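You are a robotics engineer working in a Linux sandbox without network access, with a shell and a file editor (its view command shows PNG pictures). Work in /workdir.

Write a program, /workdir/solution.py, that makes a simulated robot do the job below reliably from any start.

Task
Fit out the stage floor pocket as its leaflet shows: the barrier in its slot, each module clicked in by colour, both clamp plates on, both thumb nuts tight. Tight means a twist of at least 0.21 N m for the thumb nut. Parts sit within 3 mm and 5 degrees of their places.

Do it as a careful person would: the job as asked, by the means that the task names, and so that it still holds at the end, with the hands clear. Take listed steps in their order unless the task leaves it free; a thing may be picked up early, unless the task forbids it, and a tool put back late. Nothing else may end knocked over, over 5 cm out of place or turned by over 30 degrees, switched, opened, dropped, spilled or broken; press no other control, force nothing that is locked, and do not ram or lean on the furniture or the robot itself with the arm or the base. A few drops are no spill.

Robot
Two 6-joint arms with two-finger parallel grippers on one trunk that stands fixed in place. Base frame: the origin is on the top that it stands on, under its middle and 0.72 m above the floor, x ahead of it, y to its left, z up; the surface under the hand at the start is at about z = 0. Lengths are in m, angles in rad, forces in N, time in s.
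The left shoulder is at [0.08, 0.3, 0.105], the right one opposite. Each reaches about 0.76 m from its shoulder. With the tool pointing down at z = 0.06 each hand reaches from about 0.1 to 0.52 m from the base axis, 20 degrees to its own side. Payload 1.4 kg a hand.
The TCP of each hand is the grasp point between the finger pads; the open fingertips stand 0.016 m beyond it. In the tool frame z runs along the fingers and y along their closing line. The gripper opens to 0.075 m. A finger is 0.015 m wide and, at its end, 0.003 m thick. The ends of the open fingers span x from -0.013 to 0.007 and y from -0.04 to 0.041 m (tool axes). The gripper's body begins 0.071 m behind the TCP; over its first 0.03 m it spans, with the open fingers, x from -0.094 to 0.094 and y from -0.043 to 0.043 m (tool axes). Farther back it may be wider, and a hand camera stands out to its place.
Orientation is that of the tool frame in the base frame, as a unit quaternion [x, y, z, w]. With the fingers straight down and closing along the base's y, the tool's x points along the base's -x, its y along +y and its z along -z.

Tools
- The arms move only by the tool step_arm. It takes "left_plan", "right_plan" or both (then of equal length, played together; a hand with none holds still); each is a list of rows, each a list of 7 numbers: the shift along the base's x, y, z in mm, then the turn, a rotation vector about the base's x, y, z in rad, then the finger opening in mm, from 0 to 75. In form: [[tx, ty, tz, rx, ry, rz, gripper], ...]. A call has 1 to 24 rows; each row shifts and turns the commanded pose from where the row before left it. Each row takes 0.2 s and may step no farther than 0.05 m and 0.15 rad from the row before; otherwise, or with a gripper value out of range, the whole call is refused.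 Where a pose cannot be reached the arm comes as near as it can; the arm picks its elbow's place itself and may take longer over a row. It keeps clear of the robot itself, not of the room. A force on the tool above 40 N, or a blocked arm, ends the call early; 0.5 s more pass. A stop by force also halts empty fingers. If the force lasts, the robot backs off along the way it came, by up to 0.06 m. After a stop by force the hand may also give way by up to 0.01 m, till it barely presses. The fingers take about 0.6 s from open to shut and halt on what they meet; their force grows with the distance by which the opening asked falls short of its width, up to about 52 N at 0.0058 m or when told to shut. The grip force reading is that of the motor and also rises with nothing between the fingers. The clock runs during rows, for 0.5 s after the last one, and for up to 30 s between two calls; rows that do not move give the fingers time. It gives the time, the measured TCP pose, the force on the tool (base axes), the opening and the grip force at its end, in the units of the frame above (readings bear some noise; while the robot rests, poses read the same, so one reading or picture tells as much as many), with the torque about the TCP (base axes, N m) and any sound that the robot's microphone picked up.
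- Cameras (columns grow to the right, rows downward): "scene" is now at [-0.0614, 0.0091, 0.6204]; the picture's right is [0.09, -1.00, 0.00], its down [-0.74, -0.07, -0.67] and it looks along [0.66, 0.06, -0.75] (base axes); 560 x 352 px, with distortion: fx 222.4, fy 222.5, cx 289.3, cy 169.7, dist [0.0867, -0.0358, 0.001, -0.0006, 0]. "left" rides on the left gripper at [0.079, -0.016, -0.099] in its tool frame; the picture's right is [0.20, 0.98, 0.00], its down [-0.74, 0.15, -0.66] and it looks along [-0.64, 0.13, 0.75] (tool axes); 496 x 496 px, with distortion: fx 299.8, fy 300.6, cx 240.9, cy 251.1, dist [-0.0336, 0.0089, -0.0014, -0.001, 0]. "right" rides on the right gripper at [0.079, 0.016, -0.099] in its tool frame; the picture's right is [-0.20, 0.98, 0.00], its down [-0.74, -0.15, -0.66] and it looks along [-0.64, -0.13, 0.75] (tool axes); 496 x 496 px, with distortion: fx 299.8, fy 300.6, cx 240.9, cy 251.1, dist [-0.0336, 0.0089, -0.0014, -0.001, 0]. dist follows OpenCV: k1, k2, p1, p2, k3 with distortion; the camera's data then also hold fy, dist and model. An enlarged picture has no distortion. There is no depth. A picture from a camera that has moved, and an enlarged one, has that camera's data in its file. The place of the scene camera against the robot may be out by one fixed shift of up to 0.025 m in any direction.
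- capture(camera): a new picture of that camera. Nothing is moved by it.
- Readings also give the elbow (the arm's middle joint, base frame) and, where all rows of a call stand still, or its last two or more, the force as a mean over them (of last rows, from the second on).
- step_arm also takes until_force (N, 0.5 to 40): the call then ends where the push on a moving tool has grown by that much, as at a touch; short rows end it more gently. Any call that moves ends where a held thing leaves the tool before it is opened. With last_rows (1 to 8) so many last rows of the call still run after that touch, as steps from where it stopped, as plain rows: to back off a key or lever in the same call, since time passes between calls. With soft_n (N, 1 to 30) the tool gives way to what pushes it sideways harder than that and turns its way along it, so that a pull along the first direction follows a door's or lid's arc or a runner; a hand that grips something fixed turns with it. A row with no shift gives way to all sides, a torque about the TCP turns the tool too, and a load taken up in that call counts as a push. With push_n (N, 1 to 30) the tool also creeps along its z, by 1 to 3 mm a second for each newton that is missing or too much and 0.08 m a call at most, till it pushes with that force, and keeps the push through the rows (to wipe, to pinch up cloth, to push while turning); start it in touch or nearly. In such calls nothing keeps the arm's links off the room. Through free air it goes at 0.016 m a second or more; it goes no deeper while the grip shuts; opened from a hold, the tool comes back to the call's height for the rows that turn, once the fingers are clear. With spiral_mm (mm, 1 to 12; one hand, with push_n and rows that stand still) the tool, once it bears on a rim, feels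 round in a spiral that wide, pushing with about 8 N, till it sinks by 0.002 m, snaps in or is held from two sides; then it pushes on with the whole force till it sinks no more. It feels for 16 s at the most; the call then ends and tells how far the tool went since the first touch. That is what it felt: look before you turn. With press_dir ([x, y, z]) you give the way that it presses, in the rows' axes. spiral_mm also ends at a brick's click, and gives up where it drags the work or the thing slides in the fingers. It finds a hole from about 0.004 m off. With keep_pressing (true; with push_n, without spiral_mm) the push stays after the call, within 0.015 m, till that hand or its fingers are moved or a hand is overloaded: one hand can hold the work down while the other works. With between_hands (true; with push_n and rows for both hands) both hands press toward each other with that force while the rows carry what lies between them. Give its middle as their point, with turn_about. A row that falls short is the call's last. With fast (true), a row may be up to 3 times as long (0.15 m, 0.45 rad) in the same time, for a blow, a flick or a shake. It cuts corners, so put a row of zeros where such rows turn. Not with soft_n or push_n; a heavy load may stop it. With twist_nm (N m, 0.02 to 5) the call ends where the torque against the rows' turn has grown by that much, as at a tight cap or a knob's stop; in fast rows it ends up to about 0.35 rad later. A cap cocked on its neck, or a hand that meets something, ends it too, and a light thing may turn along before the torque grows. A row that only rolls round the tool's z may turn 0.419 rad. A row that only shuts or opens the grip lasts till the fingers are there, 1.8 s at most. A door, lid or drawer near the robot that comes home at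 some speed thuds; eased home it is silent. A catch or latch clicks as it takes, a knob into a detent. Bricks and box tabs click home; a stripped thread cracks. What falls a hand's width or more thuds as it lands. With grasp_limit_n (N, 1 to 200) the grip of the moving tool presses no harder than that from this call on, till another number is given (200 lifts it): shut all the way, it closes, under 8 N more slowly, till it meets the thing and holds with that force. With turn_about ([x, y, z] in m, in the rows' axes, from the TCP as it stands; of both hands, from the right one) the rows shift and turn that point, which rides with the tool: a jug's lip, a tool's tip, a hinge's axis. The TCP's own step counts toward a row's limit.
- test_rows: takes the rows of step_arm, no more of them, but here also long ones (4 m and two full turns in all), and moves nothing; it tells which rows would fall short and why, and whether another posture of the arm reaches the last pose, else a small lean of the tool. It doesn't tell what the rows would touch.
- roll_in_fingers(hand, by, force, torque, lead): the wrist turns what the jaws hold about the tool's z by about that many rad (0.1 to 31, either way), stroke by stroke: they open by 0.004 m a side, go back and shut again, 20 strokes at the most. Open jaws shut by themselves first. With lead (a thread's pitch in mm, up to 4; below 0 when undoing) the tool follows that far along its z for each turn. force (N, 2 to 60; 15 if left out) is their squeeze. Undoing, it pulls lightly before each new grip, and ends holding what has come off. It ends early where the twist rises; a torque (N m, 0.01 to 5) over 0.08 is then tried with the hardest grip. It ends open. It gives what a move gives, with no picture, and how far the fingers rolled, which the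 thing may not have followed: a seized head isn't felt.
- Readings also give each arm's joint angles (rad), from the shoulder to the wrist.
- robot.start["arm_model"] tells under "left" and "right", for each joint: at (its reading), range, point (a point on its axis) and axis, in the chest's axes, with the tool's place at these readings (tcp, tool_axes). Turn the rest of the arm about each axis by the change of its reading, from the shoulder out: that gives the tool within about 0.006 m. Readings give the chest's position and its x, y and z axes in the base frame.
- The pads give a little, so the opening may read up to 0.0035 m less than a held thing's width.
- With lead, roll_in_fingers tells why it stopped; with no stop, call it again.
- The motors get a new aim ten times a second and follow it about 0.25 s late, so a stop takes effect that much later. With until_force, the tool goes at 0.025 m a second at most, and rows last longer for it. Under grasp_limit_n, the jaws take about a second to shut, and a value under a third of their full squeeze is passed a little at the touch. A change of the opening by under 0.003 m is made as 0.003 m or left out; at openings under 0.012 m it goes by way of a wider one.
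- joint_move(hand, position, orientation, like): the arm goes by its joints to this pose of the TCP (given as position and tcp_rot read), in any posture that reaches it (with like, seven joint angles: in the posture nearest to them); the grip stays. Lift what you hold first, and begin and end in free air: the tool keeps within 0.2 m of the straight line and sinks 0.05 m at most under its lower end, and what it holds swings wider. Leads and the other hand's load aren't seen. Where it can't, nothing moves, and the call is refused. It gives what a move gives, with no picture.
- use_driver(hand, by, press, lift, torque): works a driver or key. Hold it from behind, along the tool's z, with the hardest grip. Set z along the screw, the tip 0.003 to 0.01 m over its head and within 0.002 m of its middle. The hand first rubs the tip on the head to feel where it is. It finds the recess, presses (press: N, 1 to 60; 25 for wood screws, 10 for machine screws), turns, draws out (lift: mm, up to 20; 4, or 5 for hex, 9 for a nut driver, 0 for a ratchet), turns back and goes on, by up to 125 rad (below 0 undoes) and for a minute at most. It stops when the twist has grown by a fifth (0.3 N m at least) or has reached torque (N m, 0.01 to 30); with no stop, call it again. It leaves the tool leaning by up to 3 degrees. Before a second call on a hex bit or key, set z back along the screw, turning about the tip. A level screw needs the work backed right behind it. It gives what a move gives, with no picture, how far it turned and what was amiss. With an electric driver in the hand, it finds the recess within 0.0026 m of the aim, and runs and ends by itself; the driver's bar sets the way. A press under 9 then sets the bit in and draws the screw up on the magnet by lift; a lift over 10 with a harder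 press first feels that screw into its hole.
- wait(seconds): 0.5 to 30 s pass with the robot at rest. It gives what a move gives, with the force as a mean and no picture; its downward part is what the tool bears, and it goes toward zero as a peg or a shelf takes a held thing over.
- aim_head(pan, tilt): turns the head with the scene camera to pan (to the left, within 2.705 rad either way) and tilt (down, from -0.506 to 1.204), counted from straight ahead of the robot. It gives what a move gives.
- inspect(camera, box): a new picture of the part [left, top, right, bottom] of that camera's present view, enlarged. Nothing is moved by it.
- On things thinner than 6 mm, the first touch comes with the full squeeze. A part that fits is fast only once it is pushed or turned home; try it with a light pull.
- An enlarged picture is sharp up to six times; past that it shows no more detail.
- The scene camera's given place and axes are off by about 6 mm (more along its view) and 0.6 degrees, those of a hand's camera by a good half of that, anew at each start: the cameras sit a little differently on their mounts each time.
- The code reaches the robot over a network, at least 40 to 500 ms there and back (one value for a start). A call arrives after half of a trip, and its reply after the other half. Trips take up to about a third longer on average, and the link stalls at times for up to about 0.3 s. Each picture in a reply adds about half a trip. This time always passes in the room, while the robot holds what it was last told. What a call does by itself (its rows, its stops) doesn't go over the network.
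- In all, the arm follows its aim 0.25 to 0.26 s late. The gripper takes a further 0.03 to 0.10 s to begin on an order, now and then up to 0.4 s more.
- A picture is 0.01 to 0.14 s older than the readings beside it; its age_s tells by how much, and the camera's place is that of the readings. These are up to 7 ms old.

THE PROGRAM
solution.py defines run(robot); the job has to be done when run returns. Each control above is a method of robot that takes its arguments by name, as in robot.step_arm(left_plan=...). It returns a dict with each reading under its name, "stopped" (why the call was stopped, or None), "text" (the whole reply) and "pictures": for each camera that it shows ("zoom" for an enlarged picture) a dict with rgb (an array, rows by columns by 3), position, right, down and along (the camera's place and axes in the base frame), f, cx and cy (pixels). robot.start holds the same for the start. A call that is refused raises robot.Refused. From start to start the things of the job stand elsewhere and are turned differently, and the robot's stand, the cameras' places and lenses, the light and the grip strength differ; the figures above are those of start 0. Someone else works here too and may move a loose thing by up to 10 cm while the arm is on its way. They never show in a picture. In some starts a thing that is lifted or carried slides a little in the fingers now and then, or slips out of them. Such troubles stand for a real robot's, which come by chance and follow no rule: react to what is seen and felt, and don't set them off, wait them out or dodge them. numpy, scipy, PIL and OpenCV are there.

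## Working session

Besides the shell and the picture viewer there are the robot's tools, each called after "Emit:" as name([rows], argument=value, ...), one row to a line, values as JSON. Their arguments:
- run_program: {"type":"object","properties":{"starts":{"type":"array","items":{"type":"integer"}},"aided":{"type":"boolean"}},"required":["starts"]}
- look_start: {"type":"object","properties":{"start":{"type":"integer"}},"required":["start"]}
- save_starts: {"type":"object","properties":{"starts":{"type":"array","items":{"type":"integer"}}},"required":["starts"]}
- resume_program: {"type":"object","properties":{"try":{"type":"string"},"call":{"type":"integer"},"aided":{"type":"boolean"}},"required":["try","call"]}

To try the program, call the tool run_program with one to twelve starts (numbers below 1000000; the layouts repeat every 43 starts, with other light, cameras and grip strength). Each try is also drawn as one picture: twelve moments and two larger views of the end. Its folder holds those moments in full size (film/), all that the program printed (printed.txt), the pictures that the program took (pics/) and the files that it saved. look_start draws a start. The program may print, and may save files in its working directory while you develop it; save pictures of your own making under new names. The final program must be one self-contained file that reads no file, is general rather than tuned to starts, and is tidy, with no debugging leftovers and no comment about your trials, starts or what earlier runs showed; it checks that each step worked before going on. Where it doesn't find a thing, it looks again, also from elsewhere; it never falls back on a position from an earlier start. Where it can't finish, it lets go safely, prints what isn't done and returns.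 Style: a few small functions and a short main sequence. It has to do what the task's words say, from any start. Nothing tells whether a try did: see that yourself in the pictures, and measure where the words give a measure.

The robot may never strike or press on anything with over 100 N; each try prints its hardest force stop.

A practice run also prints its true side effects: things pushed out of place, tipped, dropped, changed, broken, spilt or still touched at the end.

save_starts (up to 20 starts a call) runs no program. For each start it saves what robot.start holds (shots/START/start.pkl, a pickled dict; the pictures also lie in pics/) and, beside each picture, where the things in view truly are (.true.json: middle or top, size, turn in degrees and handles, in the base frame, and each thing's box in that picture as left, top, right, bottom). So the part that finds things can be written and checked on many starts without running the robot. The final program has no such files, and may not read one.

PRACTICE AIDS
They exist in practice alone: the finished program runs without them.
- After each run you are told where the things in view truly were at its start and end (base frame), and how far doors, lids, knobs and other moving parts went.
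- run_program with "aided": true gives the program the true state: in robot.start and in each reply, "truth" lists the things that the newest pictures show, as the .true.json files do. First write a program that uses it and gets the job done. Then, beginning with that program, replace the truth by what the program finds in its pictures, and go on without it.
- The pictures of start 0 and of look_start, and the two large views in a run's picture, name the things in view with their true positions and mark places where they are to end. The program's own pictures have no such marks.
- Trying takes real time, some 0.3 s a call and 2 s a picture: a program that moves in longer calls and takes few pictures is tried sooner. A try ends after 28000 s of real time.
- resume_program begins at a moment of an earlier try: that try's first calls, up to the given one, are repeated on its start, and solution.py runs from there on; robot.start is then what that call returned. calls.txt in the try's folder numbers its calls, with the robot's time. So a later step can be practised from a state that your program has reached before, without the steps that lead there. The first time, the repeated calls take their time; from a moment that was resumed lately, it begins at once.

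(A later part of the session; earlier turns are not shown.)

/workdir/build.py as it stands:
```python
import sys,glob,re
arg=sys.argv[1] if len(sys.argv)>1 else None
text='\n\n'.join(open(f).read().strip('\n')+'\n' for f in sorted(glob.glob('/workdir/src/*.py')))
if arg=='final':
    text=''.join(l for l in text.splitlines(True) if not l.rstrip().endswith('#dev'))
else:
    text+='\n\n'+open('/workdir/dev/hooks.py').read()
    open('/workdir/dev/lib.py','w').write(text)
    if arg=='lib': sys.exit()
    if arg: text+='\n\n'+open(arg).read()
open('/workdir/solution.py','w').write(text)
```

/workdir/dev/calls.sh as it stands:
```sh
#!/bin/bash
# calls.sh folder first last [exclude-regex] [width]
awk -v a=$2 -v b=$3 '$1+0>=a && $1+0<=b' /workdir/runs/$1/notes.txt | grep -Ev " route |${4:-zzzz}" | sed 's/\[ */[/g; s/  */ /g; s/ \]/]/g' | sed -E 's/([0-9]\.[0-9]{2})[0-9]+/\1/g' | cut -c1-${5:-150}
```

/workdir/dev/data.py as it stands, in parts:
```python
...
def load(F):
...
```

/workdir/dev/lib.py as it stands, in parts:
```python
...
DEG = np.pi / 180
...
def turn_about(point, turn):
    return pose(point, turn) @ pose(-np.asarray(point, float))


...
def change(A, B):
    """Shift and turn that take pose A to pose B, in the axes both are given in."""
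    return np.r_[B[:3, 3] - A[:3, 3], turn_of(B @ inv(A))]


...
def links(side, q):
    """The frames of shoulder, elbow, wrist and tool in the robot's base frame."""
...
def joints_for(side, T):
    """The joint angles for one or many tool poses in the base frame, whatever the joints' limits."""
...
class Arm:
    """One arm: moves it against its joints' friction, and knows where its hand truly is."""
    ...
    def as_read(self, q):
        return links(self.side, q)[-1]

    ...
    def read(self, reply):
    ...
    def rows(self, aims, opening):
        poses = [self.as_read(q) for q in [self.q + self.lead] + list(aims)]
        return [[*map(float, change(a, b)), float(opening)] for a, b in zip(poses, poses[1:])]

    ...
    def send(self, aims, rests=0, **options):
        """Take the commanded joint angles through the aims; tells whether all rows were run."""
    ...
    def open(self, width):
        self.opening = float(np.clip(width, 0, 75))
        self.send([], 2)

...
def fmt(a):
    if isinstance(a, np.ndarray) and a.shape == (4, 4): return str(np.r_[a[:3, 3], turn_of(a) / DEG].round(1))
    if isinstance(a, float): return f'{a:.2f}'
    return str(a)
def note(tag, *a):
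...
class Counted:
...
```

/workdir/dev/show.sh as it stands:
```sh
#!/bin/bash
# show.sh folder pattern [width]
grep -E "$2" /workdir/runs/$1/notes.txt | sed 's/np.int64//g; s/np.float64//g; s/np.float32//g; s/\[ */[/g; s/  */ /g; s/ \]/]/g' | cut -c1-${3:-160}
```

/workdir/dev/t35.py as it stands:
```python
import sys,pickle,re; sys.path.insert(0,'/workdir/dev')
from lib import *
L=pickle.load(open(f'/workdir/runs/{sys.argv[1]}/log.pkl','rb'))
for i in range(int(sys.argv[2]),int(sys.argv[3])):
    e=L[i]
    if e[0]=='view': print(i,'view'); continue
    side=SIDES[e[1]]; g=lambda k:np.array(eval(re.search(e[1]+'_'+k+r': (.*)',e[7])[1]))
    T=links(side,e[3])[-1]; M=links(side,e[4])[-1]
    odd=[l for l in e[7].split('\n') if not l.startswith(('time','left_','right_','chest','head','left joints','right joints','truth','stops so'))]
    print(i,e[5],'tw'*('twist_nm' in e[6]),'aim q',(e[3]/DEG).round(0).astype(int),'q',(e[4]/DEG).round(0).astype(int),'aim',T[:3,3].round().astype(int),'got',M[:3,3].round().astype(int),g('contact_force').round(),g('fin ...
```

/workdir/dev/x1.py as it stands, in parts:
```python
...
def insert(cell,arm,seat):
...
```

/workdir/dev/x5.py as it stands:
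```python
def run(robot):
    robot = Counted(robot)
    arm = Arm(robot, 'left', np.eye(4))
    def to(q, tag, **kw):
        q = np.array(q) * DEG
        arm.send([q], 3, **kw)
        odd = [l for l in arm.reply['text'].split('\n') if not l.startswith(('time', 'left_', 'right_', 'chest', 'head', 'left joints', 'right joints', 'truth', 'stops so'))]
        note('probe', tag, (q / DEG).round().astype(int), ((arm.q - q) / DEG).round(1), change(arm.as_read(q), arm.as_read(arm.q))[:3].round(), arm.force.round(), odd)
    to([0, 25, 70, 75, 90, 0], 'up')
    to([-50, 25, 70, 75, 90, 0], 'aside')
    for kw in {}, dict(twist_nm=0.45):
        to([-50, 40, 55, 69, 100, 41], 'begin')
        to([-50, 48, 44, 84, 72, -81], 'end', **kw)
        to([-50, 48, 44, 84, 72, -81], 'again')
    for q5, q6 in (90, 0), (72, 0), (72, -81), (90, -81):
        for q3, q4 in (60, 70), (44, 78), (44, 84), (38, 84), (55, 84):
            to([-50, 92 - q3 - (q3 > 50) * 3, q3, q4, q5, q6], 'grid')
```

```bash
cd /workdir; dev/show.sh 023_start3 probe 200
```

```text
1 p0 2s probe up [0 25 70 75 90 0] [0.6 -0.1 1.3 1.2 -1. 0.9] [-10. -7. -4.] [-4. -0. -2.] []
2 p0 5s probe aside [-50 25 70 75 90 0] [0.5 1. -1.2 1. -0.5 -0.1] [4. -3. -1.] [1. 2. 1.] []
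3 p0 8s probe begin [-50 40 55 69 100 41] [0.4 -1.3 1.2 0.9 -1.2 -0.9] [-1. -10. 4.] [-5. -7. -2.] []
4 p0 12s probe end [-50 48 44 84 72 -81] [0.3 -1.6 1.2 -1.4 1. 0.7] [1. 2. 7.] [-4. -6. -2.] []
5 p0 14s probe again [-50 48 44 84 72 -81] [0.3 -1.6 1.2 -1.4 1. 0.6] [1. 2. 8.] [-4. -6. -2.] []
6 p0 19s probe begin [-50 40 55 69 100 41] [0.3 2.3 -1. 1.5 -0.9 -0.7] [1. -5. -14.] [5. 5. 2.] []
7 p0 24s probe end [-50 48 44 84 72 -81] [0.3 -1.2 0.7 -0.9 1. 0.9] [0. 1. 7.] [-6. -8. -4.] []
8 p0 25s probe again [-50 48 44 84 72 -81] [0.3 -1.2 0.6 -0.9 1. 0.9] [0. 1. 7.] [-5. -8. -2.] []
9 p0 29s probe grid [-50 29 60 70 90 0] [0.2 1.5 -0.5 0.9 -1.1 -0.6] [3. -4. -9.] [5. 7. 4.] []
10 p0 31s probe grid [-50 48 44 78 90 0] [0.2 -0.8 0.9 -1.2 -0.8 -0.4] [4. -1. 3.] [-5. -6. -3.] []
11 p0 33s probe grid [-50 48 44 84 90 0] [0.2 -0.8 0.8 -1.2 -0.7 -0.4] [4. -0. 2.] [-4. -5. -4.] []
12 p0 34s probe grid [-50 54 38 84 90 0] [0.2 -1. 1.5 -1.6 -0.7 -0.4] [4. -0. 1.] [-6. -7. -3.] []
13 p0 36s probe grid [-50 34 55 84 90 0] [0.1 0.2 0.6 -0.2 -0.8 -0.5] [1. -3. -4.] [3. 4. 2.] []
14 p0 38s probe grid [-50 29 60 70 72 0] [0.2 1.5 -0.7 1.3 1.2 -0.6] [-3. 0. -9.] [4. 6. 3.] []
15 p0 41s probe grid [-50 48 44 78 72 0] [0.2 -1.9 3.5 -2.8 1.1 -0.5] [-1. 1. -2.] [-4. -6. -2.] []
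16 p0 42s probe grid [-50 48 44 84 72 0] [0.2 -0.8 -0.1 -0.6 1. -0.4] [0. 3. 5.] [-5. -7. -3.] []
17 p0 44s probe grid [-50 54 38 84 72 0] [0.3 -0.9 0.9 -0.9 1. -0.4] [0. 1. 2.] [-6. -6. -3.] []
18 p0 46s probe grid [-50 34 55 84 72 0] [0.3 0.7 -0.1 0.3 0.9 -0.4] [-1. 0. -5.] [3. 5. 2.] []
19 p0 50s probe grid [-50 29 60 70 72 -81] [0.1 1.9 -1.1 1.5 0.6 0.9] [-2. -1. -11.] [6. 6. 3.] []
20 p0 52s probe grid [-50 48 44 78 72 -81] [0.2 -2. 2.9 -2.5 0.9 0.7] [-0. 1. 3.] [-5. -7. -3.] []
21 p0 53s probe grid [-50 48 44 84 72 -81] [0.1 -1.6 1.8 -2.3 0.9 0.7] [1. 4. 5.] [-2. -4. -1.] []
22 p0 55s probe grid [-50 54 38 84 72 -81] [0.1 -2. 3.4 -2.5 0.9 0.7] [-1. 1. 1.] [-5. -5. -3.] []
23 p0 57s probe grid [-50 34 55 84 72 -81] [0.1 1.6 -1.9 -0.6 0.8 0.7] [5. 8. -2.] [4. 4. 2.] []
24 p0 59s probe grid [-50 29 60 70 90 -81] [0.1 1.7 -1.2 1.6 -1.1 0.5] [2. -3. -10.] [4. 4. 3.] []
25 p0 61s probe grid [-50 48 44 78 90 -81] [0.1 -1.4 1.3 -1.3 -0.8 0.3] [3. -1. 5.] [-4. -7. -4.] []
26 p0 63s probe grid [-50 48 44 84 90 -81] [0.1 -1.4 0.9 -1.5 -0.7 0.3] [4. 1. 7.] [-2. -4. -1.] []
27 p0 64s probe grid [-50 54 38 84 90 -81] [0.1 -0.4 -0.5 -0.3 -0.7 0.4] [4. 0. 5.] [-5. -6. -3.] []
28 p0 66s probe grid [-50 34 55 84 90 -81] [0.1 1. -1.2 1.5 -0.7 0.3] [1. -3. -3.] [4. 5. 3.] []
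```

```bash
cd /workdir; grep -n "^9[89][0-9] \|^100[0-9] " runs/022_start46/calls.txt | head -20 | cut -c1-260; head -c 600 runs/022_start46/calls.txt; cat > dev/t36.py <<'E'
import sys,pickle,re; sys.path.insert(0,'/workdir/dev')
from lib import *
L=pickle.load(open('/workdir/runs/022_start46/log.pkl','rb'))
e=L[560]; d=e[3]
off=joints_for(1,inv(d['base'])@d['tool'])-d['q']; print('offset',(off/DEG).round(1))
start=d['base']@links(1,L[565][4]+off)[-1]; print(fmt(start), start[:3,2])
for a in range(0,121,15):
    T=turn_about((0,46,0),-a*DEG*Z)@start
    print(a,((joints_for(1,inv(d['base'])@T)-off)/DEG).round(1))
E
python3 dev/t36.py
```

```text
980:980 1622.3 s step_arm
981:981 1622.5 s capture
982:982 1625.6 s step_arm
983:983 1627.1 s step_arm
984:984 1627.3 s capture
985:985 1629.1 s step_arm
986:986 1630.4 s step_arm
987:987 1631.7 s step_arm
988:988 1634.1 s step_arm
989:989 1634.5 s test_rows
990:990 1634.7 s test_rows
991:991 1634.9 s test_rows
992:992 1635.1 s test_rows
993:993 1639.4 s step_arm
994:994 1639.6 s capture
995:995 1642.3 s step_arm
996:996 1643.3 s step_arm
997:997 1644.7 s step_arm
998:998 1645.9 s step_arm
999:999 1650.4 s step_arm
1 1.2 s aim_head
2 1.4 s capture
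3 2.9 s capture
4 3.3 s capture
5 3.7 s test_rows
6 9.2 s step_arm
7 10.5 s step_arm
8 10.6 s test_rows
9 16.2 s step_arm
10 17.5 s step_arm
11 18.7 s aim_head
12 18.9 s capture
13 19.1 s inspect
14 19.4 s inspect
15 19.6 s inspect
16 19.9 s inspect
17 20.1 s inspect
18 20.4 s inspect
19 31.8 s test_rows
20 37.3 s step_arm
21 40.4 s step_arm
22 40.5 s capture
23 41.1 s test_rows
24 45.0 s step_arm
25 45.1 s capture
26 45.6 s test_rows
27 51.2 s step_arm
28 52.8 s step_arm
29 53.0 s capture
30 53.5 s test_rows
31 59.0 s step_arm
32 62.3 s step_arm
33 62.5 s testoffset [-0.5 -0.1  1.1  2.   1.2 -0.5]
[   2.1   41.4   94.6 -118.7  118.1   17.6] [-0.    0.29 -0.96]
0 [41.  40.  55.7 68.7 99.9 40.7]
15 [40.8 38.4 58.5 65.  96.3 25.7]
30 [40.5 37.4 60.2 62.9 92.1 10.9]
45 [40.1 37.1 60.8 62.4 87.7 -3.8]
60 [ 39.8  37.4  60.3  63.5  83.4 -18.6]
75 [ 39.4  38.3  58.6  66.2  79.4 -33.5]
90 [ 39.1  39.9  55.7  70.4  76.1 -48.7]
105 [ 38.9  42.2  51.8  75.9  73.6 -64.3]
120 [ 38.7  45.   46.6  82.4  72.3 -80. ]
```

```bash
cd /workdir; cat > dev/x5.py <<'E'
def run(robot):
    robot = Counted(robot)
    arm = Arm(robot, 'left', np.eye(4))
    def to(path, tag, rests=3, **kw):
        path = np.array(path, float).reshape(-1, 6) * DEG; q = path[-1]
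        ask = Arm.rows(arm, path, 75) if len(path) > 1 else None
        if ask:
            arm.read(robot.step_arm(left_plan=ask, **kw)); arm.lead = np.zeros(6) if arm.reply['stopped'] or any('reach' in k for k in arm.reply) else q - arm.q
        else: arm.send(path, rests, **kw)
        odd = [l for l in arm.reply['text'].split('\n') if not l.startswith(('time', 'left_', 'right_', 'chest', 'head', 'left joints', 'right joints', 'truth', 'stops so'))]
        note('probe', tag, (q / DEG).round().astype(int), ((arm.q - q) / DEG).round(1), change(arm.as_read(q), arm.as_read(arm.q))[:3].round(), arm.force.round(), odd)
    to([0, 25, 70, 75, 90, 0], 'up')
    to([-50, 25, 70, 75, 90, 0], 'aside')
    P = np.array([[41., 40., 55.7, 68.7, 99.9, 40.7], [40.8, 38.4, 58.5, 65., 96.3, 25.7], [40.5, 37.4, 60.2, 62.9, 92.1, 10.9], [40.1, 37.1, 60.8, 62.4, 87.7, -3.8], [39.8, 37.4, 60.3, 63.5, 83.4, -18.6], [39.4, 38.3, 58.6, 66.2, 79.4, -33.5], [39.1, 39.9, 55.7, 70.4, 76.1, -48.7], [38.9, 42.2, 51.8, 75.9, 73.6, -64.3], [39, 48., 44, 84, 72.3, -81.]]) - (91, 0, 0, 0, 0, 0)
    P = np.array([np.interp(np.arange(18) / 17 * 8, np.arange(9), P[:, k]) for k in range(6)]).T
    for kw in dict(twist_nm=0.45), {}:
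        for more in 0, 1.5, 2.5, 3.5, 5:
            to(P[0], 'begin')
            to(P[1:] + np.linspace(0, 1, 17)[:, None] ** 3 * (0, 0, 0, more, 0, 0), f'end {more} {bool(kw)}', **kw)
            to((arm.q + arm.lead) / DEG, 'rest')
E
python3 build.py dev/x5.py
```

```text
(no output)
```

Emit:
run_program(starts=[46])

```text
start 46: the program ran to its end; ended at 102 s after 32 calls; force stops 0; side effects: none; picture: runs/024_start46/film.png
truly, at the start (base frame, m): red barrier middle [0.209, -0.01, 0.027], turned -78.0 degrees; clamp plate middle [0.468, 0.277, 0.02], turned -89.0 degrees; clamp plate middle [0.433, -0.325, 0.02], turned -89.0 degrees; red audio module middle [0.303, -0.297, 0.017], turned 69.0 degrees; blue audio module middle [0.21, 0.161, 0.017], turned 37.0 degrees; yellow audio module middle [0.23, 0.31, 0.023], turned -61.0 degrees; green audio module middle [0.196, -0.198, 0.017], turned -58.0 degrees; orange power module middle [0.26, 0.229, 0.017], turned 5.0 degrees; white power module middle [0.367, -0.286, 0.023], turned -78.0 degrees; white power module middle [0.328, 0.259, 0.017], turned -103.0 degrees; orange power module middle [0.366, -0.187, 0.017], turned -118.0 degrees; thumb nut middle [0.25, 0.374, 0.009], turned 119.0 degrees; thumb nut middle [0.191, -0.353, 0.009], turned 124.0 degrees; batten rest middle [0.433, -0.325, 0.008], turned -89.0 degrees; batten rest middle [0.468, 0.277, 0.008], turned -89.0 degrees; floor pocket middle [0.38, 0.0, 0.043], turned -90.0 degrees
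truly, at the end (base frame, m): red barrier middle [0.209, -0.01, 0.027], turned -78.0 degrees; clamp plate middle [0.468, 0.277, 0.02], turned -89.0 degrees; clamp plate middle [0.433, -0.325, 0.02], turned -89.0 degrees; red audio module middle [0.303, -0.297, 0.017], turned 69.0 degrees; blue audio module middle [0.21, 0.161, 0.017], turned 37.0 degrees; yellow audio module middle [0.23, 0.31, 0.023], turned -61.0 degrees; green audio module middle [0.196, -0.198, 0.017], turned -58.0 degrees; orange power module middle [0.26, 0.229, 0.017], turned 5.0 degrees; white power module middle [0.367, -0.286, 0.023], turned -78.0 degrees; white power module middle [0.328, 0.259, 0.017], turned -103.0 degrees; orange power module middle [0.366, -0.187, 0.017], turned -118.0 degrees; thumb nut middle [0.25, 0.374, 0.009], turned 119.0 degrees; thumb nut middle [0.191, -0.353, 0.009], turned 124.0 degrees; batten rest middle [0.433, -0.325, 0.008], turned -89.0 degrees; floor pocket middle [0.38, 0.0, 0.043], turned -90.0 degrees; floor pocket leaflet middle [0.644, -0.039, 0.133], turned -100.0 degrees
```

```bash
cd /workdir; dev/show.sh 024_start46 probe 260
```

```text
1 p0 2s probe up [0 25 70 75 90 0] [0.5 -0.2 1.6 1. -0.8 0.8] [-10. -6. -6.] [-2. -2. -2.] []
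2 p0 5s probe aside [-50 25 70 75 90 0] [-0. 1. 0.2 0.6 -0.5 -0.3] [-1. -3. -7.] [4. 4. 2.] []
3 p0 7s probe begin [-50 40 56 69 100 41] [0.1 -1.6 1.2 1. -0.9 -0.7] [-4. -9. 6.] [-5. -6. -2.] []
4 p0 11s probe end 0 True [-52 48 44 84 72 -81] [0.5 -1. 0.4 -1.4 1. 1.7] [3. 2. 6.] [-2. -4. -1.] []
5 p0 13s probe rest [-52 48 44 84 72 -81] [0.5 -1. 0.4 -1.4 0.9 0.9] [4. 3. 6.] [-1. -2. -0.] []
6 p0 17s probe begin [-50 40 56 69 100 41] [-0.4 1.7 -0.2 0.9 -0.9 -0.6] [-3. -2. -13.] [5. 7. 3.] []
7 p0 21s probe end 1.5 True [-52 48 44 86 72 -81] [0.4 -1.1 0.8 -1.9 1. 2.3] [3. 3. 5.] [-4. -6. -2.] []
8 p0 23s probe rest [-52 48 44 86 72 -81] [0.4 -1.1 0.8 -1.1 0.8 0.8] [2. 1. 5.] [-3. -6. -2.] []
9 p0 27s probe begin [-50 40 56 69 100 41] [-0.5 2.1 -0.8 1.4 -1.1 -0.9] [-3. -2. -13.] [5. 8. 3.] []
10 p0 31s probe end 2.5 True [-52 48 44 86 72 -81] [0.4 -1.8 2.1 -2.4 1.1 2.4] [1. 1. 5.] [-4. -8. -3.] []
11 p0 33s probe rest [-52 48 44 86 72 -81] [0.4 -1.8 2. -1.7 1.1 1.] [0. -0. 5.] [-4. -7. -3.] []
12 p0 37s probe begin [-50 40 56 69 100 41] [-0.5 2.1 -1. 1.4 -1. -0.8] [-3. -1. -12.] [6. 7. 2.] []
13 p0 41s probe end 3.5 True [-52 48 44 88 72 -81] [0.5 -1.8 1.9 -1.8 0.9 1.6] [1. -1. 5.] [-5. -8. -4.] []
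14 p0 43s probe rest [-52 48 44 88 72 -81] [0.5 -1.7 1.6 -1.3 0.9 0.8] [1. -1. 6.] [-5. -7. -4.] []
15 p0 47s probe begin [-50 40 56 69 100 41] [-0.6 2.2 -1. 1.6 -1.1 -0.9] [-4. -2. -13.] [6. 7. 2.] []
16 p0 51s probe end 5 True [-52 48 44 89 72 -81] [0.4 -2.4 3. -2.9 1.3 2.6] [0. 1. 5.] [-4. -8. -4.] []
17 p0 53s probe rest [-52 48 44 89 72 -81] [0.4 -2.3 2.7 -2.3 1.2 1.] [0. 0. 6.] [-4. -8. -3.] []
18 p0 57s probe begin [-50 40 56 69 100 41] [-0.5 1.9 -0.7 1.2 -1. -0.8] [-3. -2. -12.] [5. 7. 2.] []
19 p0 61s probe end 0 False [-52 48 44 84 72 -81] [0.4 -2.2 2.4 -2.3 1.3 2.5] [-0. 1. 7.] [-5. -7. -3.] []
20 p0 63s probe rest [-52 48 44 84 72 -81] [0.4 -2.2 2.4 -1.8 1.1 1.1] [-1. -1. 7.] [-4. -7. -3.] []
21 p0 67s probe begin [-50 40 56 69 100 41] [-0.5 1.6 -0.2 1. -1.2 -0.9] [-4. -2. -12.] [5. 6. 2.] []
22 p0 71s probe end 1.5 False [-52 48 44 86 72 -81] [0.5 -2.4 2.8 -2.5 1.3 2.4] [0. -0. 6.] [-5. -9. -4.] []
23 p0 72s probe rest [-52 48 44 86 72 -81] [0.5 -2.3 2.6 -1.7 1.2 0.9] [-1. -1. 7.] [-5. -8. -4.] []
24 p0 77s probe begin [-50 40 56 69 100 41] [-0.6 1.4 0.1 1. -1.4 -0.8] [-4. -3. -12.] [5. 6. 1.] []
25 p0 81s probe end 2.5 False [-52 48 44 86 72 -81] [0.3 -1.9 2.1 -1.8 1. 1.6] [-0. -0. 6.] [-6. -7. -3.] []
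26 p0 82s probe rest [-52 48 44 86 72 -81] [0.4 -1.9 1.7 -1.3 1. 0.8] [-0. -0. 7.] [-5. -8. -4.] []
27 p0 87s probe begin [-50 40 56 69 100 41] [-0.6 1.1 0.5 0.6 -1.3 -0.9] [-5. -3. -12.] [5. 7. 2.] []
28 p0 91s probe end 3.5 False [-52 48 44 88 72 -81] [0.4 -2.1 2.2 -2.2 1.2 2.5] [0. 1. 7.] [-5. -8. -3.] []
29 p0 92s probe rest [-52 48 44 88 72 -81] [0.3 -2. 1.8 -1.3 0.9 0.8] [-1. -1. 7.] [-5. -7. -2.] []
30 p0 97s probe begin [-50 40 56 69 100 41] [-0.6 1.5 -0.1 1.4 -1.2 -0.8] [-5. -4. -12.] [2. 4. 0.] []
31 p0 101s probe end 5 False [-52 48 44 89 72 -81] [0.3 -2.7 3.6 -3.1 1.2 2.3] [-1. 1. 5.] [-5. -7. -3.] []
32 p0 102s probe rest [-52 48 44 89 72 -81] [0.3 -2.7 3.5 -2.4 1. 0.6] [-1. -1. 5.] [-4. -7. -3.] []
```

```bash
cd /workdir; cat > dev/t37.py <<'E'
import sys,glob,re,numpy as np
for f in sorted(glob.glob('/workdir/runs/02[12]*/notes.txt')):
    cur=None; out=[]
    for l in open(f):
        w=l.split()
        if len(w)<4: continue
        if w[3]=='stroke': cur=[' '.join(w[4:]),[]]; out.append(cur)
        if w[3]=='turn':
            b=[np.array(x.split(),float) for x in re.findall(r'\[(.*?)\]',l)]
            if w[6]=='False': cur[1].append((np.hypot(*b[0][:2]),np.hypot(*b[1][:2]),np.hypot(*b[2][:2]),float(w[7])))
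    for name,v in out:
        if v: v=np.array(v); print(f.split('/')[-2],name,len(v),'start',v[:,0].max().round(),'end',np.median(v[:,1]).round(),v[:,1].max().round(),'F',np.median(v[:,2]).round(),v[:,2].max().round(),'gap',v[:,3].min())
E
python3 dev/t37.py
```

```text
021_start10 left 5.00 25 -1.00 12 start 2.0 end 2.0 4.0 F 4.0 5.0 gap 29.1
021_start10 left 5.00 25 -1.00 12 start 2.0 end 1.0 3.0 F 3.0 6.0 gap 29.1
021_start11 left 19.06 17 -0.91 18 start 2.0 end 1.0 2.0 F 7.0 9.0 gap 28.8
021_start11 left 5.89 25 -1.00 12 start 2.0 end 3.0 4.0 F 4.0 7.0 gap 28.8
021_start13 left 6.74 25 -0.99 12 start 1.0 end 1.0 4.0 F 3.0 9.0 gap 29.3
021_start13 left 5.00 25 -1.00 12 start 3.0 end 1.0 2.0 F 3.0 7.0 gap 29.1
021_start6 left 6.62 25 -0.99 12 start 2.0 end 2.0 2.0 F 3.0 9.0 gap 29.1
021_start6 left 5.00 25 -1.00 12 start 3.0 end 2.0 4.0 F 3.0 4.0 gap 29.1
021_start7 left 6.93 25 -1.00 12 start 2.0 end 1.0 3.0 F 5.0 6.0 gap 29.1
021_start7 left 5.00 25 -1.00 12 start 1.0 end 4.0 4.0 F 3.0 5.0 gap 28.8
021_start8 left 6.64 25 -0.99 12 start 1.0 end 2.0 6.0 F 2.0 7.0 gap 29.3
021_start8 left 5.00 25 -1.00 12 start 2.0 end 2.0 4.0 F 3.0 6.0 gap 29.3
022_start14 left 16.07 17 -0.85 18 start 2.0 end 2.0 3.0 F 6.0 10.0 gap 28.9
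022_start14 right 7.17 25 -1.00 12 start 2.0 end 1.0 3.0 F 4.0 7.0 gap 29.1
022_start15 right 13.29 17 -0.96 17 start 5.0 end 4.0 8.0 F 11.0 13.0 gap 29.3
022_start15 left 5.38 25 -1.00 12 start 3.0 end 3.0 5.0 F 5.0 7.0 gap 29.0
022_start16 left 7.43 25 -0.99 12 start 2.0 end 1.0 2.0 F 5.0 7.0 gap 28.9
022_start17 left 15.92 17 -0.91 18 start 2.0 end 2.0 3.0 F 7.0 10.0 gap 28.8
022_start17 right 7.52 25 -0.99 12 start 2.0 end 2.0 3.0 F 4.0 8.0 gap 29.0
022_start18 left 7.75 25 -0.99 12 start 2.0 end 2.0 2.0 F 7.0 8.0 gap 29.1
022_start18 left 7.00 25 -1.00 12 start 3.0 end 2.0 5.0 F 4.0 6.0 gap 29.0
022_start19 right 19.10 9 -0.96 36 start 5.0 end 1.0 5.0 F 9.0 11.0 gap 28.8
022_start19 right 7.38 25 -0.99 12 start 2.0 end 1.0 3.0 F 5.0 6.0 gap 29.2
022_start43 left 8.90 25 -0.99 12 start 2.0 end 2.0 3.0 F 7.0 13.0 gap 29.6
022_start43 left 7.07 25 -1.00 12 start 2.0 end 2.0 5.0 F 4.0 7.0 gap 29.2
022_start44 left 6.81 25 -1.00 12 start 2.0 end 1.0 2.0 F 4.0 6.0 gap 29.1
022_start44 left 5.02 25 -1.00 12 start 1.0 end 1.0 2.0 F 4.0 5.0 gap 28.8
022_start46 left 13.72 17 -0.96 1 start 1.0 end 7.0 7.0 F 29.0 29.0 gap 29.6
022_start46 left 15.70 17 -0.96 18 start 5.0 end 22.0 27.0 F 8.0 11.0 gap 0.0
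022_start52 right 5.00 25 -1.00 12 start 1.0 end 1.0 2.0 F 2.0 5.0 gap 29.3
```

```bash
cd /workdir; grep -n " stroke " runs/022_start46/notes.txt | head -2; a=$(grep " stroke " runs/022_start46/notes.txt | head -1 | cut -d' ' -f1); dev/calls.sh 022_start46 $a 1000 'putt|grasp' 200; python3 dev/t35.py 022_start46 571 582
```

```text
656:853 p238 1523s stroke left 13.72 17 -0.96
699:988 p255 1634s stroke left 15.70 17 -0.96
853 p238 1523s CHECKPOINT onstud
853 p238 1523s stroke left 13.72 17 -0.96
859 p239 1528s pocket left 0.81 903 [-2.56 1.43 0.13 -0.44 -0.07 0.07]
865 p239 1539s turn 0 114.45 False 29.60 [-0.6 0.6 1. 0.4] [2.7 6.8 -0.6] 0.03 [-17. -23. 1.]
875 p239 1556s TROUBLE the purple nut is not in its seat
882 p240 1570s follow 0.59 0.82 [8.7 16.5 0. 0. -0. -5.1]
890 p247 1573s head view 6 0.86 1595 [-1.19 -5.86 0.35 0.8 -0.11 0.21]
890 p247 1573s moved? purple nut 1.00 1.13 2.37
890 p247 1573s CHECKPOINT lost890
890 p247 1573s askew purple nut [0.88] [-3.1 85.5 35.8 5.9 1.1 31.3]
890 p247 1573s fallen seated 0.49 113 0.52 [-1.7 46.2 74.1 2. 6.9 -2.7]
890 p247 1573s fallen purple nut [-1.5 60.9 60.9 5.9 1.1 31.3] [-1.09 60.05 69.83] true [13. 61. 83. -5. 0.]
958 p247 1573s plan purple nut 287 0:24 [0. 46. 67. 0. 0. 0.]
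962 p248 1600s pocket left 0.77 622 [-0.82 2.44 1.12 -1.07 0.06 -0.31]
962 p248 1600s look 0.90 114 0.94 []
962 p248 1600s spot purple nut 0.94 0.89 114 [2.18 -14.99 13.25 -6.09 -3.13 -1.88] [0.7 45.9 74.1 -0.8 -0.4 29.5]
962 p248 1600s plan purple nut 6 0:24 [0. 46. 67. 0. 0. 0.]
965 p249 1603s pocket left 0.80 635 [-1.04 3.09 -1.22 -0.99 0.01 -0.23]
965 p249 1603s look 0.89 110 1.00 []
965 p249 1603s spot purple nut 1.00 0.90 110 [-0.28 0.24 -0.29 -0.41 -0.16 0.21] [0.4 46.1 73.8 -1.3 -0.5 29.7]
967 p250 1605s pocket left 0.84 840 [0.26 -1.34 1.48 0.54 0.12 0.01]
967 p250 1605s look 0.88 114 0.92 []
967 p250 1605s spot purple nut 0.92 0.85 114 [-0.24 -0.56 0.54 0.44 0.86 0.61] [0.2 45.6 74.4 -0.6 0.3 30.3]
968 p250 1608s at grip [-4.77 -8. -14.03 -2.54 1.53 -0.01] False
969 p250 1609s closed 29.60 27.73 57.00 [-0.24 -6.62 -14.39 -2.11 0.58 0.09]
977 p252 1616s pocket left 0.77 904 [0.46 0.58 -4.46 -1.09 0.48 -1.82]
977 p252 1616s sight [1. 47.9 72.4 0.5 -1.2 -1.5] true [0.6 46.1 83. -32. 0.]
979 p253 1618s pocket left 0.78 949 [-2.07 10.48 -2.24 -3.09 -0.46 -0.4]
979 p253 1618s sight [0.7 47.6 72.4 1.1 -2.1 -1.7] true [-0.3 43. 90. -31. 3.]
981 p254 1622s pocket left 0.40 977 [2.48 7.51 -2.08 -2.67 0.34 -0.58]
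981 p254 1622s sight [-2.9 42.3 82.5 1.7 -0.5 -0.] true [0.3 39. 99. -33. 8.]
984 p255 1627s pocket left 0.77 966 [-0.95 4.25 0.02 -2.03 -0.16 -2.96]
984 p255 1627s sight [-0.1 46. 76.1 0.1 -1.8 -1.7] true [0. 42. 95. -37. 6.]
988 p255 1634s CHECKPOINT onstud
988 p255 1634s stroke left 15.70 17 -0.96
994 p256 1639s pocket left 0.29 714 [-0.29 0.74 -2.65 -1.29 -0.7 -0.97]
999 p256 1650s turn 0 116.65 False 26.20 [-3.9 -2.9 2.3 -0.2] [-22.5 6.9 2.8] 0.21 [1. 7. 9.]
571 2  aim q [ 41  41  57  70 101  40] q [ 41  40  56  69 100  41] aim [414   0  85] got [417 -10  99] [ 1. -2.  3.] 0.0479 []
572 3  aim q [ 41  40  56  69 100  41] q [41 40 56 69 99 41] aim [417 -10  99] got [417 -11  99] [ 4. -4.  2.] 0.0479 []
573 2  aim q [ 41  40  56  69 100  41] q [42 40 56 69 98 41] aim [417 -10  99] got [408 -19  99] [-2.  1.  1.] 0.0 []
574 3  aim q [42 40 56 69 98 41] q [42 40 56 69 98 41] aim [408 -19  99] got [407 -20  99] [ 4. -4.  3.] 0.0 []
575 2  aim q [42 40 56 69 98 41] q [42 40 56 69 98 41] aim [408 -19  99] got [407 -20  99] [-0.  0.  0.] 0.0099 []
576 7  aim q [42 40 44 78 98 41] q [42 42 45 78 98 41] aim [408 -18 148] got [404 -16 130] [ 7. -6.  3.] 0.0099 []
577 3  aim q [42 42 45 78 98 41] q [42 42 45 78 98 41] aim [404 -16 130] got [403 -17 130] [ 5. -5.  4.] 0.0099 []
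578 2  aim q [42 42 45 78 98 41] q [42 42 45 78 98 41] aim [404 -16 130] got [403 -17 130] [ 4. -4.  2.] 0.0201 []
579 7  aim q [42 36 44 78 98 41] q [42 38 42 81 98 41] aim [403 -16 180] got [401 -15 176] [ 5. -5.  3.] 0.0201 []
580 36  aim q [-112    7   90   82   89   -1] q [-62  18  73  83  93  13] aim [-37 544 154] got [216 590 168] [4. 5. 4.] 0.0201 []
581 36  aim q [-112    7   90   82   89   -1] q [-112    8   89   84   90    0] aim [-37 544 154] got [-37 544 158] [-2.  4.  2.] 0.0201 []
```

```bash
cd /workdir; dev/calls.sh 022_start52 1049 1110 'pocket|moved' 170; echo; dev/calls.sh 022_start16 741 827 'pocket|moved|putt|sight|grasp' 170; echo; dev/calls.sh 022_start52 715 760 'pocket|moved' 170
```

```text
1049 p182 1302s plan dark plate 439 1:103 1:19 [160. -200. 0. 0. 0. 30.]
1054 p183 1311s look 0.99 192 0.63 []
1054 p183 1311s spot dark plate 0.63 0.99 192 [0.98 -0.5 0.22 -0.54 -0.54 -0.61] [311.2 78.1 16.2 -0.5 -0.6 -3.5]
1056 p184 1314s look 1.0 219 0.89 []
1056 p184 1314s spot dark plate 0.89 1.0 219 [-2.35 3.02 0.26 -0.3 0.06 0.36] [307.8 81.6 16.3 -0.3 0. -3.1]
1057 p184 1316s at grip [1.28 1.91 -1.55 0.42 -0.27 0.18] True
1059 p184 1319s closed 49.40 48.00 48.90 [1.94 0.73 -3.48 0.17 -0.38 -0.35]
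1061 p185 1321s grasp dark plate 0.36 0.48 231 49.30 [0.41 0.19 -0.75 0.04 0.15 0.05] [-13.19 -0.66 -5.04 -0.85 1.33 0.37]
1066 p186 1329s grasp dark plate 0.31 0.70 258 49.30 [0. -0.01 0.05 -0.01 0.05 -0.02] [-4. 3.2 -3.42 -3.16 4.2 -1.38]
1067 p186 1334s laid [20.97 13.08 24.5 4.54 -5.86 -0.13]
1067 p186 1334s TROUBLE there is no room for the dark plate on the table
1077 p186 1355s plan dark plate 4 1:6 [0. 46. 60. 0. 0. 180.]
1081 p187 1360s look 0.32 193 -0.10 []
1081 p187 1360s TROUBLE the dark plate is not where it was seen
1087 p188 1371s follow 0.79 0.79 [0.2 1.1 -0. 0. -0. -0.1]
1095 p195 1373s head view 6 0.86 1665 [-1.73 3.59 9.96 -0.29 -0.12 0.07]
1095 p195 1373s found dark plate 0.96 [191.7 -192.3 0. -0. 0. 18.2]
1095 p195 1373s plan dark plate 6 1:19 [0. 46. 60. 0. 0. 0.]
1098 p196 1382s look 1.0 195 0.76 []
1098 p196 1382s spot dark plate 0.76 1.0 195 [-1.94 0.09 -1.97 -0.79 -0.22 -0.1] [189.8 -192.2 -2. -0.8 -0.1 18.2]
1100 p197 1384s look 0.99 195 0.68 []
1100 p197 1384s spot dark plate 0.68 0.99 195 [0.17 -0.69 -0.16 -0.16 -0.11 -0.13] [191.9 -192.9 -0.2 -0.2 -0.1 18.]
1101 p197 1387s at grip [-0.22 -2.08 3.75 0.03 -0.62 -0.19] True
1103 p197 1390s closed 47.40 48.00 49.90 [-0.24 0.33 -2.96 0.17 -0.04 0.02]
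1105 p198 1392s grasp dark plate 0.95 0.97 189 47.40 [0.64 0.36 0.39 -0.18 0.21 -0.17] [0.86 0.4 0.14 -0.55 0.23 -0.01]
1110 p198 1399s DROP dark plate [190.6 -189.9 37.8 -0.9 0.3 18.3]
1110 p198 1399s reply right dev drop ['held thing left (dev)']
1110 p198 1399s TROUBLE the dark plate has slipped out of the fingers

741 p177 1053s head view 9 0.85 1539 [8.41 -5.48 11.53 0.2 0.7 -0.01]
741 p177 1053s found dark plate 1.03 [-284.7 85.5 16. -0. 0. 10.5]
741 p177 1053s plan dark plate 2 0:3 [0. 46. 60. 0. 0. 180.]
744 p178 1064s askew dark plate [] None
744 p178 1064s look 0.98 197 0.31 [0.0]
744 p178 1064s spot dark plate 0.50 0.98 197 [-0. -3.72 -3.97 -0.4 0.07 0.3] [-284.7 81.8 12. -0.4 0.1 10.8]
746 p179 1066s look 0.99 197 0.85 []
746 p179 1066s spot dark plate 0.85 0.98 197 [-0.89 -0.44 -0.47 0.03 0.2 -0.06] [-285.5 85. 15.5 0.1 0.2 10.7]
747 p179 1069s at grip [0.14 -1.6 -2.52 -0.6 -0.15 0.13] False
748 p179 1070s closed 47.50 48.00 51.20 [-0.29 -1.03 -2.69 -0.44 -0.07 0.02]
767 p185 1094s seated dark plate 0.77 0.77 149 [0.18 0.13 -0.46 -0.04 -0.07 -0.43] 1.30
767 p185 1094s DONE dark plate [1. 46. 64. 0. 0.]
767 p185 1094s CHECKPOINT 10
801 p185 1103s plan dark plate 416 1:130 0:17 [260. -140. 0. 0. 0. 120.]
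805 p186 1116s look 0.94 178 0.43 [0.27]
805 p186 1116s spot dark plate 0.50 0.94 178 [-1.15 1.47 0.87 -0.35 -0.3 0.16] [290.2 157.1 16.9 -0.5 0.5 174.7]
807 p187 1119s look 0.96 211 0.84 []
807 p187 1119s spot dark plate 0.84 0.95 211 [-0.9 1.26 0.82 0.33 -0.08 -0.13] [290.4 156.9 16.8 -0.1 -0.5 174.6]
808 p187 1121s at grip [1.23 -3.35 -12.95 -1.92 -0.52 -0.12] True
810 p187 1124s closed 47.50 48.00 51.10 [1.39 0.38 -7.92 -0.3 0.09 -0.02]
817 p189 1136s laid [4.07 -1.6 9.78 -0.09 -0.4 -0.06]
817 p189 1136s TROUBLE there is no room for the dark plate on the table
824 p189 1153s reply right stopped in row 17 (right hand): the force on the tool changed by as much as was asked; the commanded pose now lies on the row's line, as far al
827 p189 1157s plan dark plate 8 0:12 [0. -46. 60. 0. 0. 0.]

717 p132 944s look 0.81 162 0.82 [0.8]
717 p132 944s spot yellow module 0.82 0.87 143 [-0.33 -2.27 2.75 -2.01 1.24 -0.79] [-260.6 -257.9 19.8 46. 99.6 95.2]
718 p132 947s reply right None ["right hand out of reach, approached as far as the arm can: row 3 (row 3: the arm would meet the robot's body; short by 0.00 m and 0.0 rad
719 p133 947s look 0.89 161 0.88 [0.9]
719 p133 947s spot yellow module 0.88 0.91 160 [-0.24 1.37 1.75 0.33 0.74 -0.66] [-260.7 -254. 18.8 47.1 97.1 97.1]
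720 p133 949s reply right None ["right hand out of reach, approached as far as the arm can: row 1 (row 1: the arm would meet the robot's body; short by 0.01 m and 0.03 ra
720 p133 949s at grip [-1.79 -4.18 39.82 -0.85 -1.06 0.83] False
721 p133 950s reply right None ["right hand out of reach, approached as far as the arm can: row 1 (row 1: the arm would meet the robot's body; short by 0.00 m and 0.01 ra
721 p133 950s TROUBLE something is in the way of the yellow module
745 p133 964s plan yellow module 66 0:52 1:13 [-220. -60. 0. 0. 0. 60.]
751 p134 980s look 0.81 102 0.72 [0.71]
751 p134 980s spot yellow module 0.72 0.83 100 [-0.51 -0.98 2.53 0.85 0.06 -0.06] [-261.1 -256.2 19.5 46.7 96.2 97.6]
752 p134 983s reply left None ["left hand out of reach, approached as far as the arm can: row 4 (row 4: the arm would meet the robot's body; short by 0.00 m and 0.01 rad)
753 p135 983s look 0.77 102 0.70 [0.73]
753 p135 983s spot yellow module 0.70 0.81 101 [-0.32 0.56 -0.19 0.4 -0.19 -0.36] [-260.9 -254.6 16.8 46.5 96.2 97.]
754 p135 985s reply left None ["left hand out of reach, approached as far as the arm can: row 1 (row 1: the arm would meet the robot's body; short by 0.01 m and 0.03 rad)
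754 p135 985s at grip [1.91 0.78 39.63 -3.53 -3.27 0.55] False
755 p135 986s reply left None ["left hand out of reach, approached as far as the arm can: row 3 (row 3: the arm would meet the robot's body; short by 0.00 m and 0.01 rad)
755 p135 986s TROUBLE something is in the way of the yellow module
```

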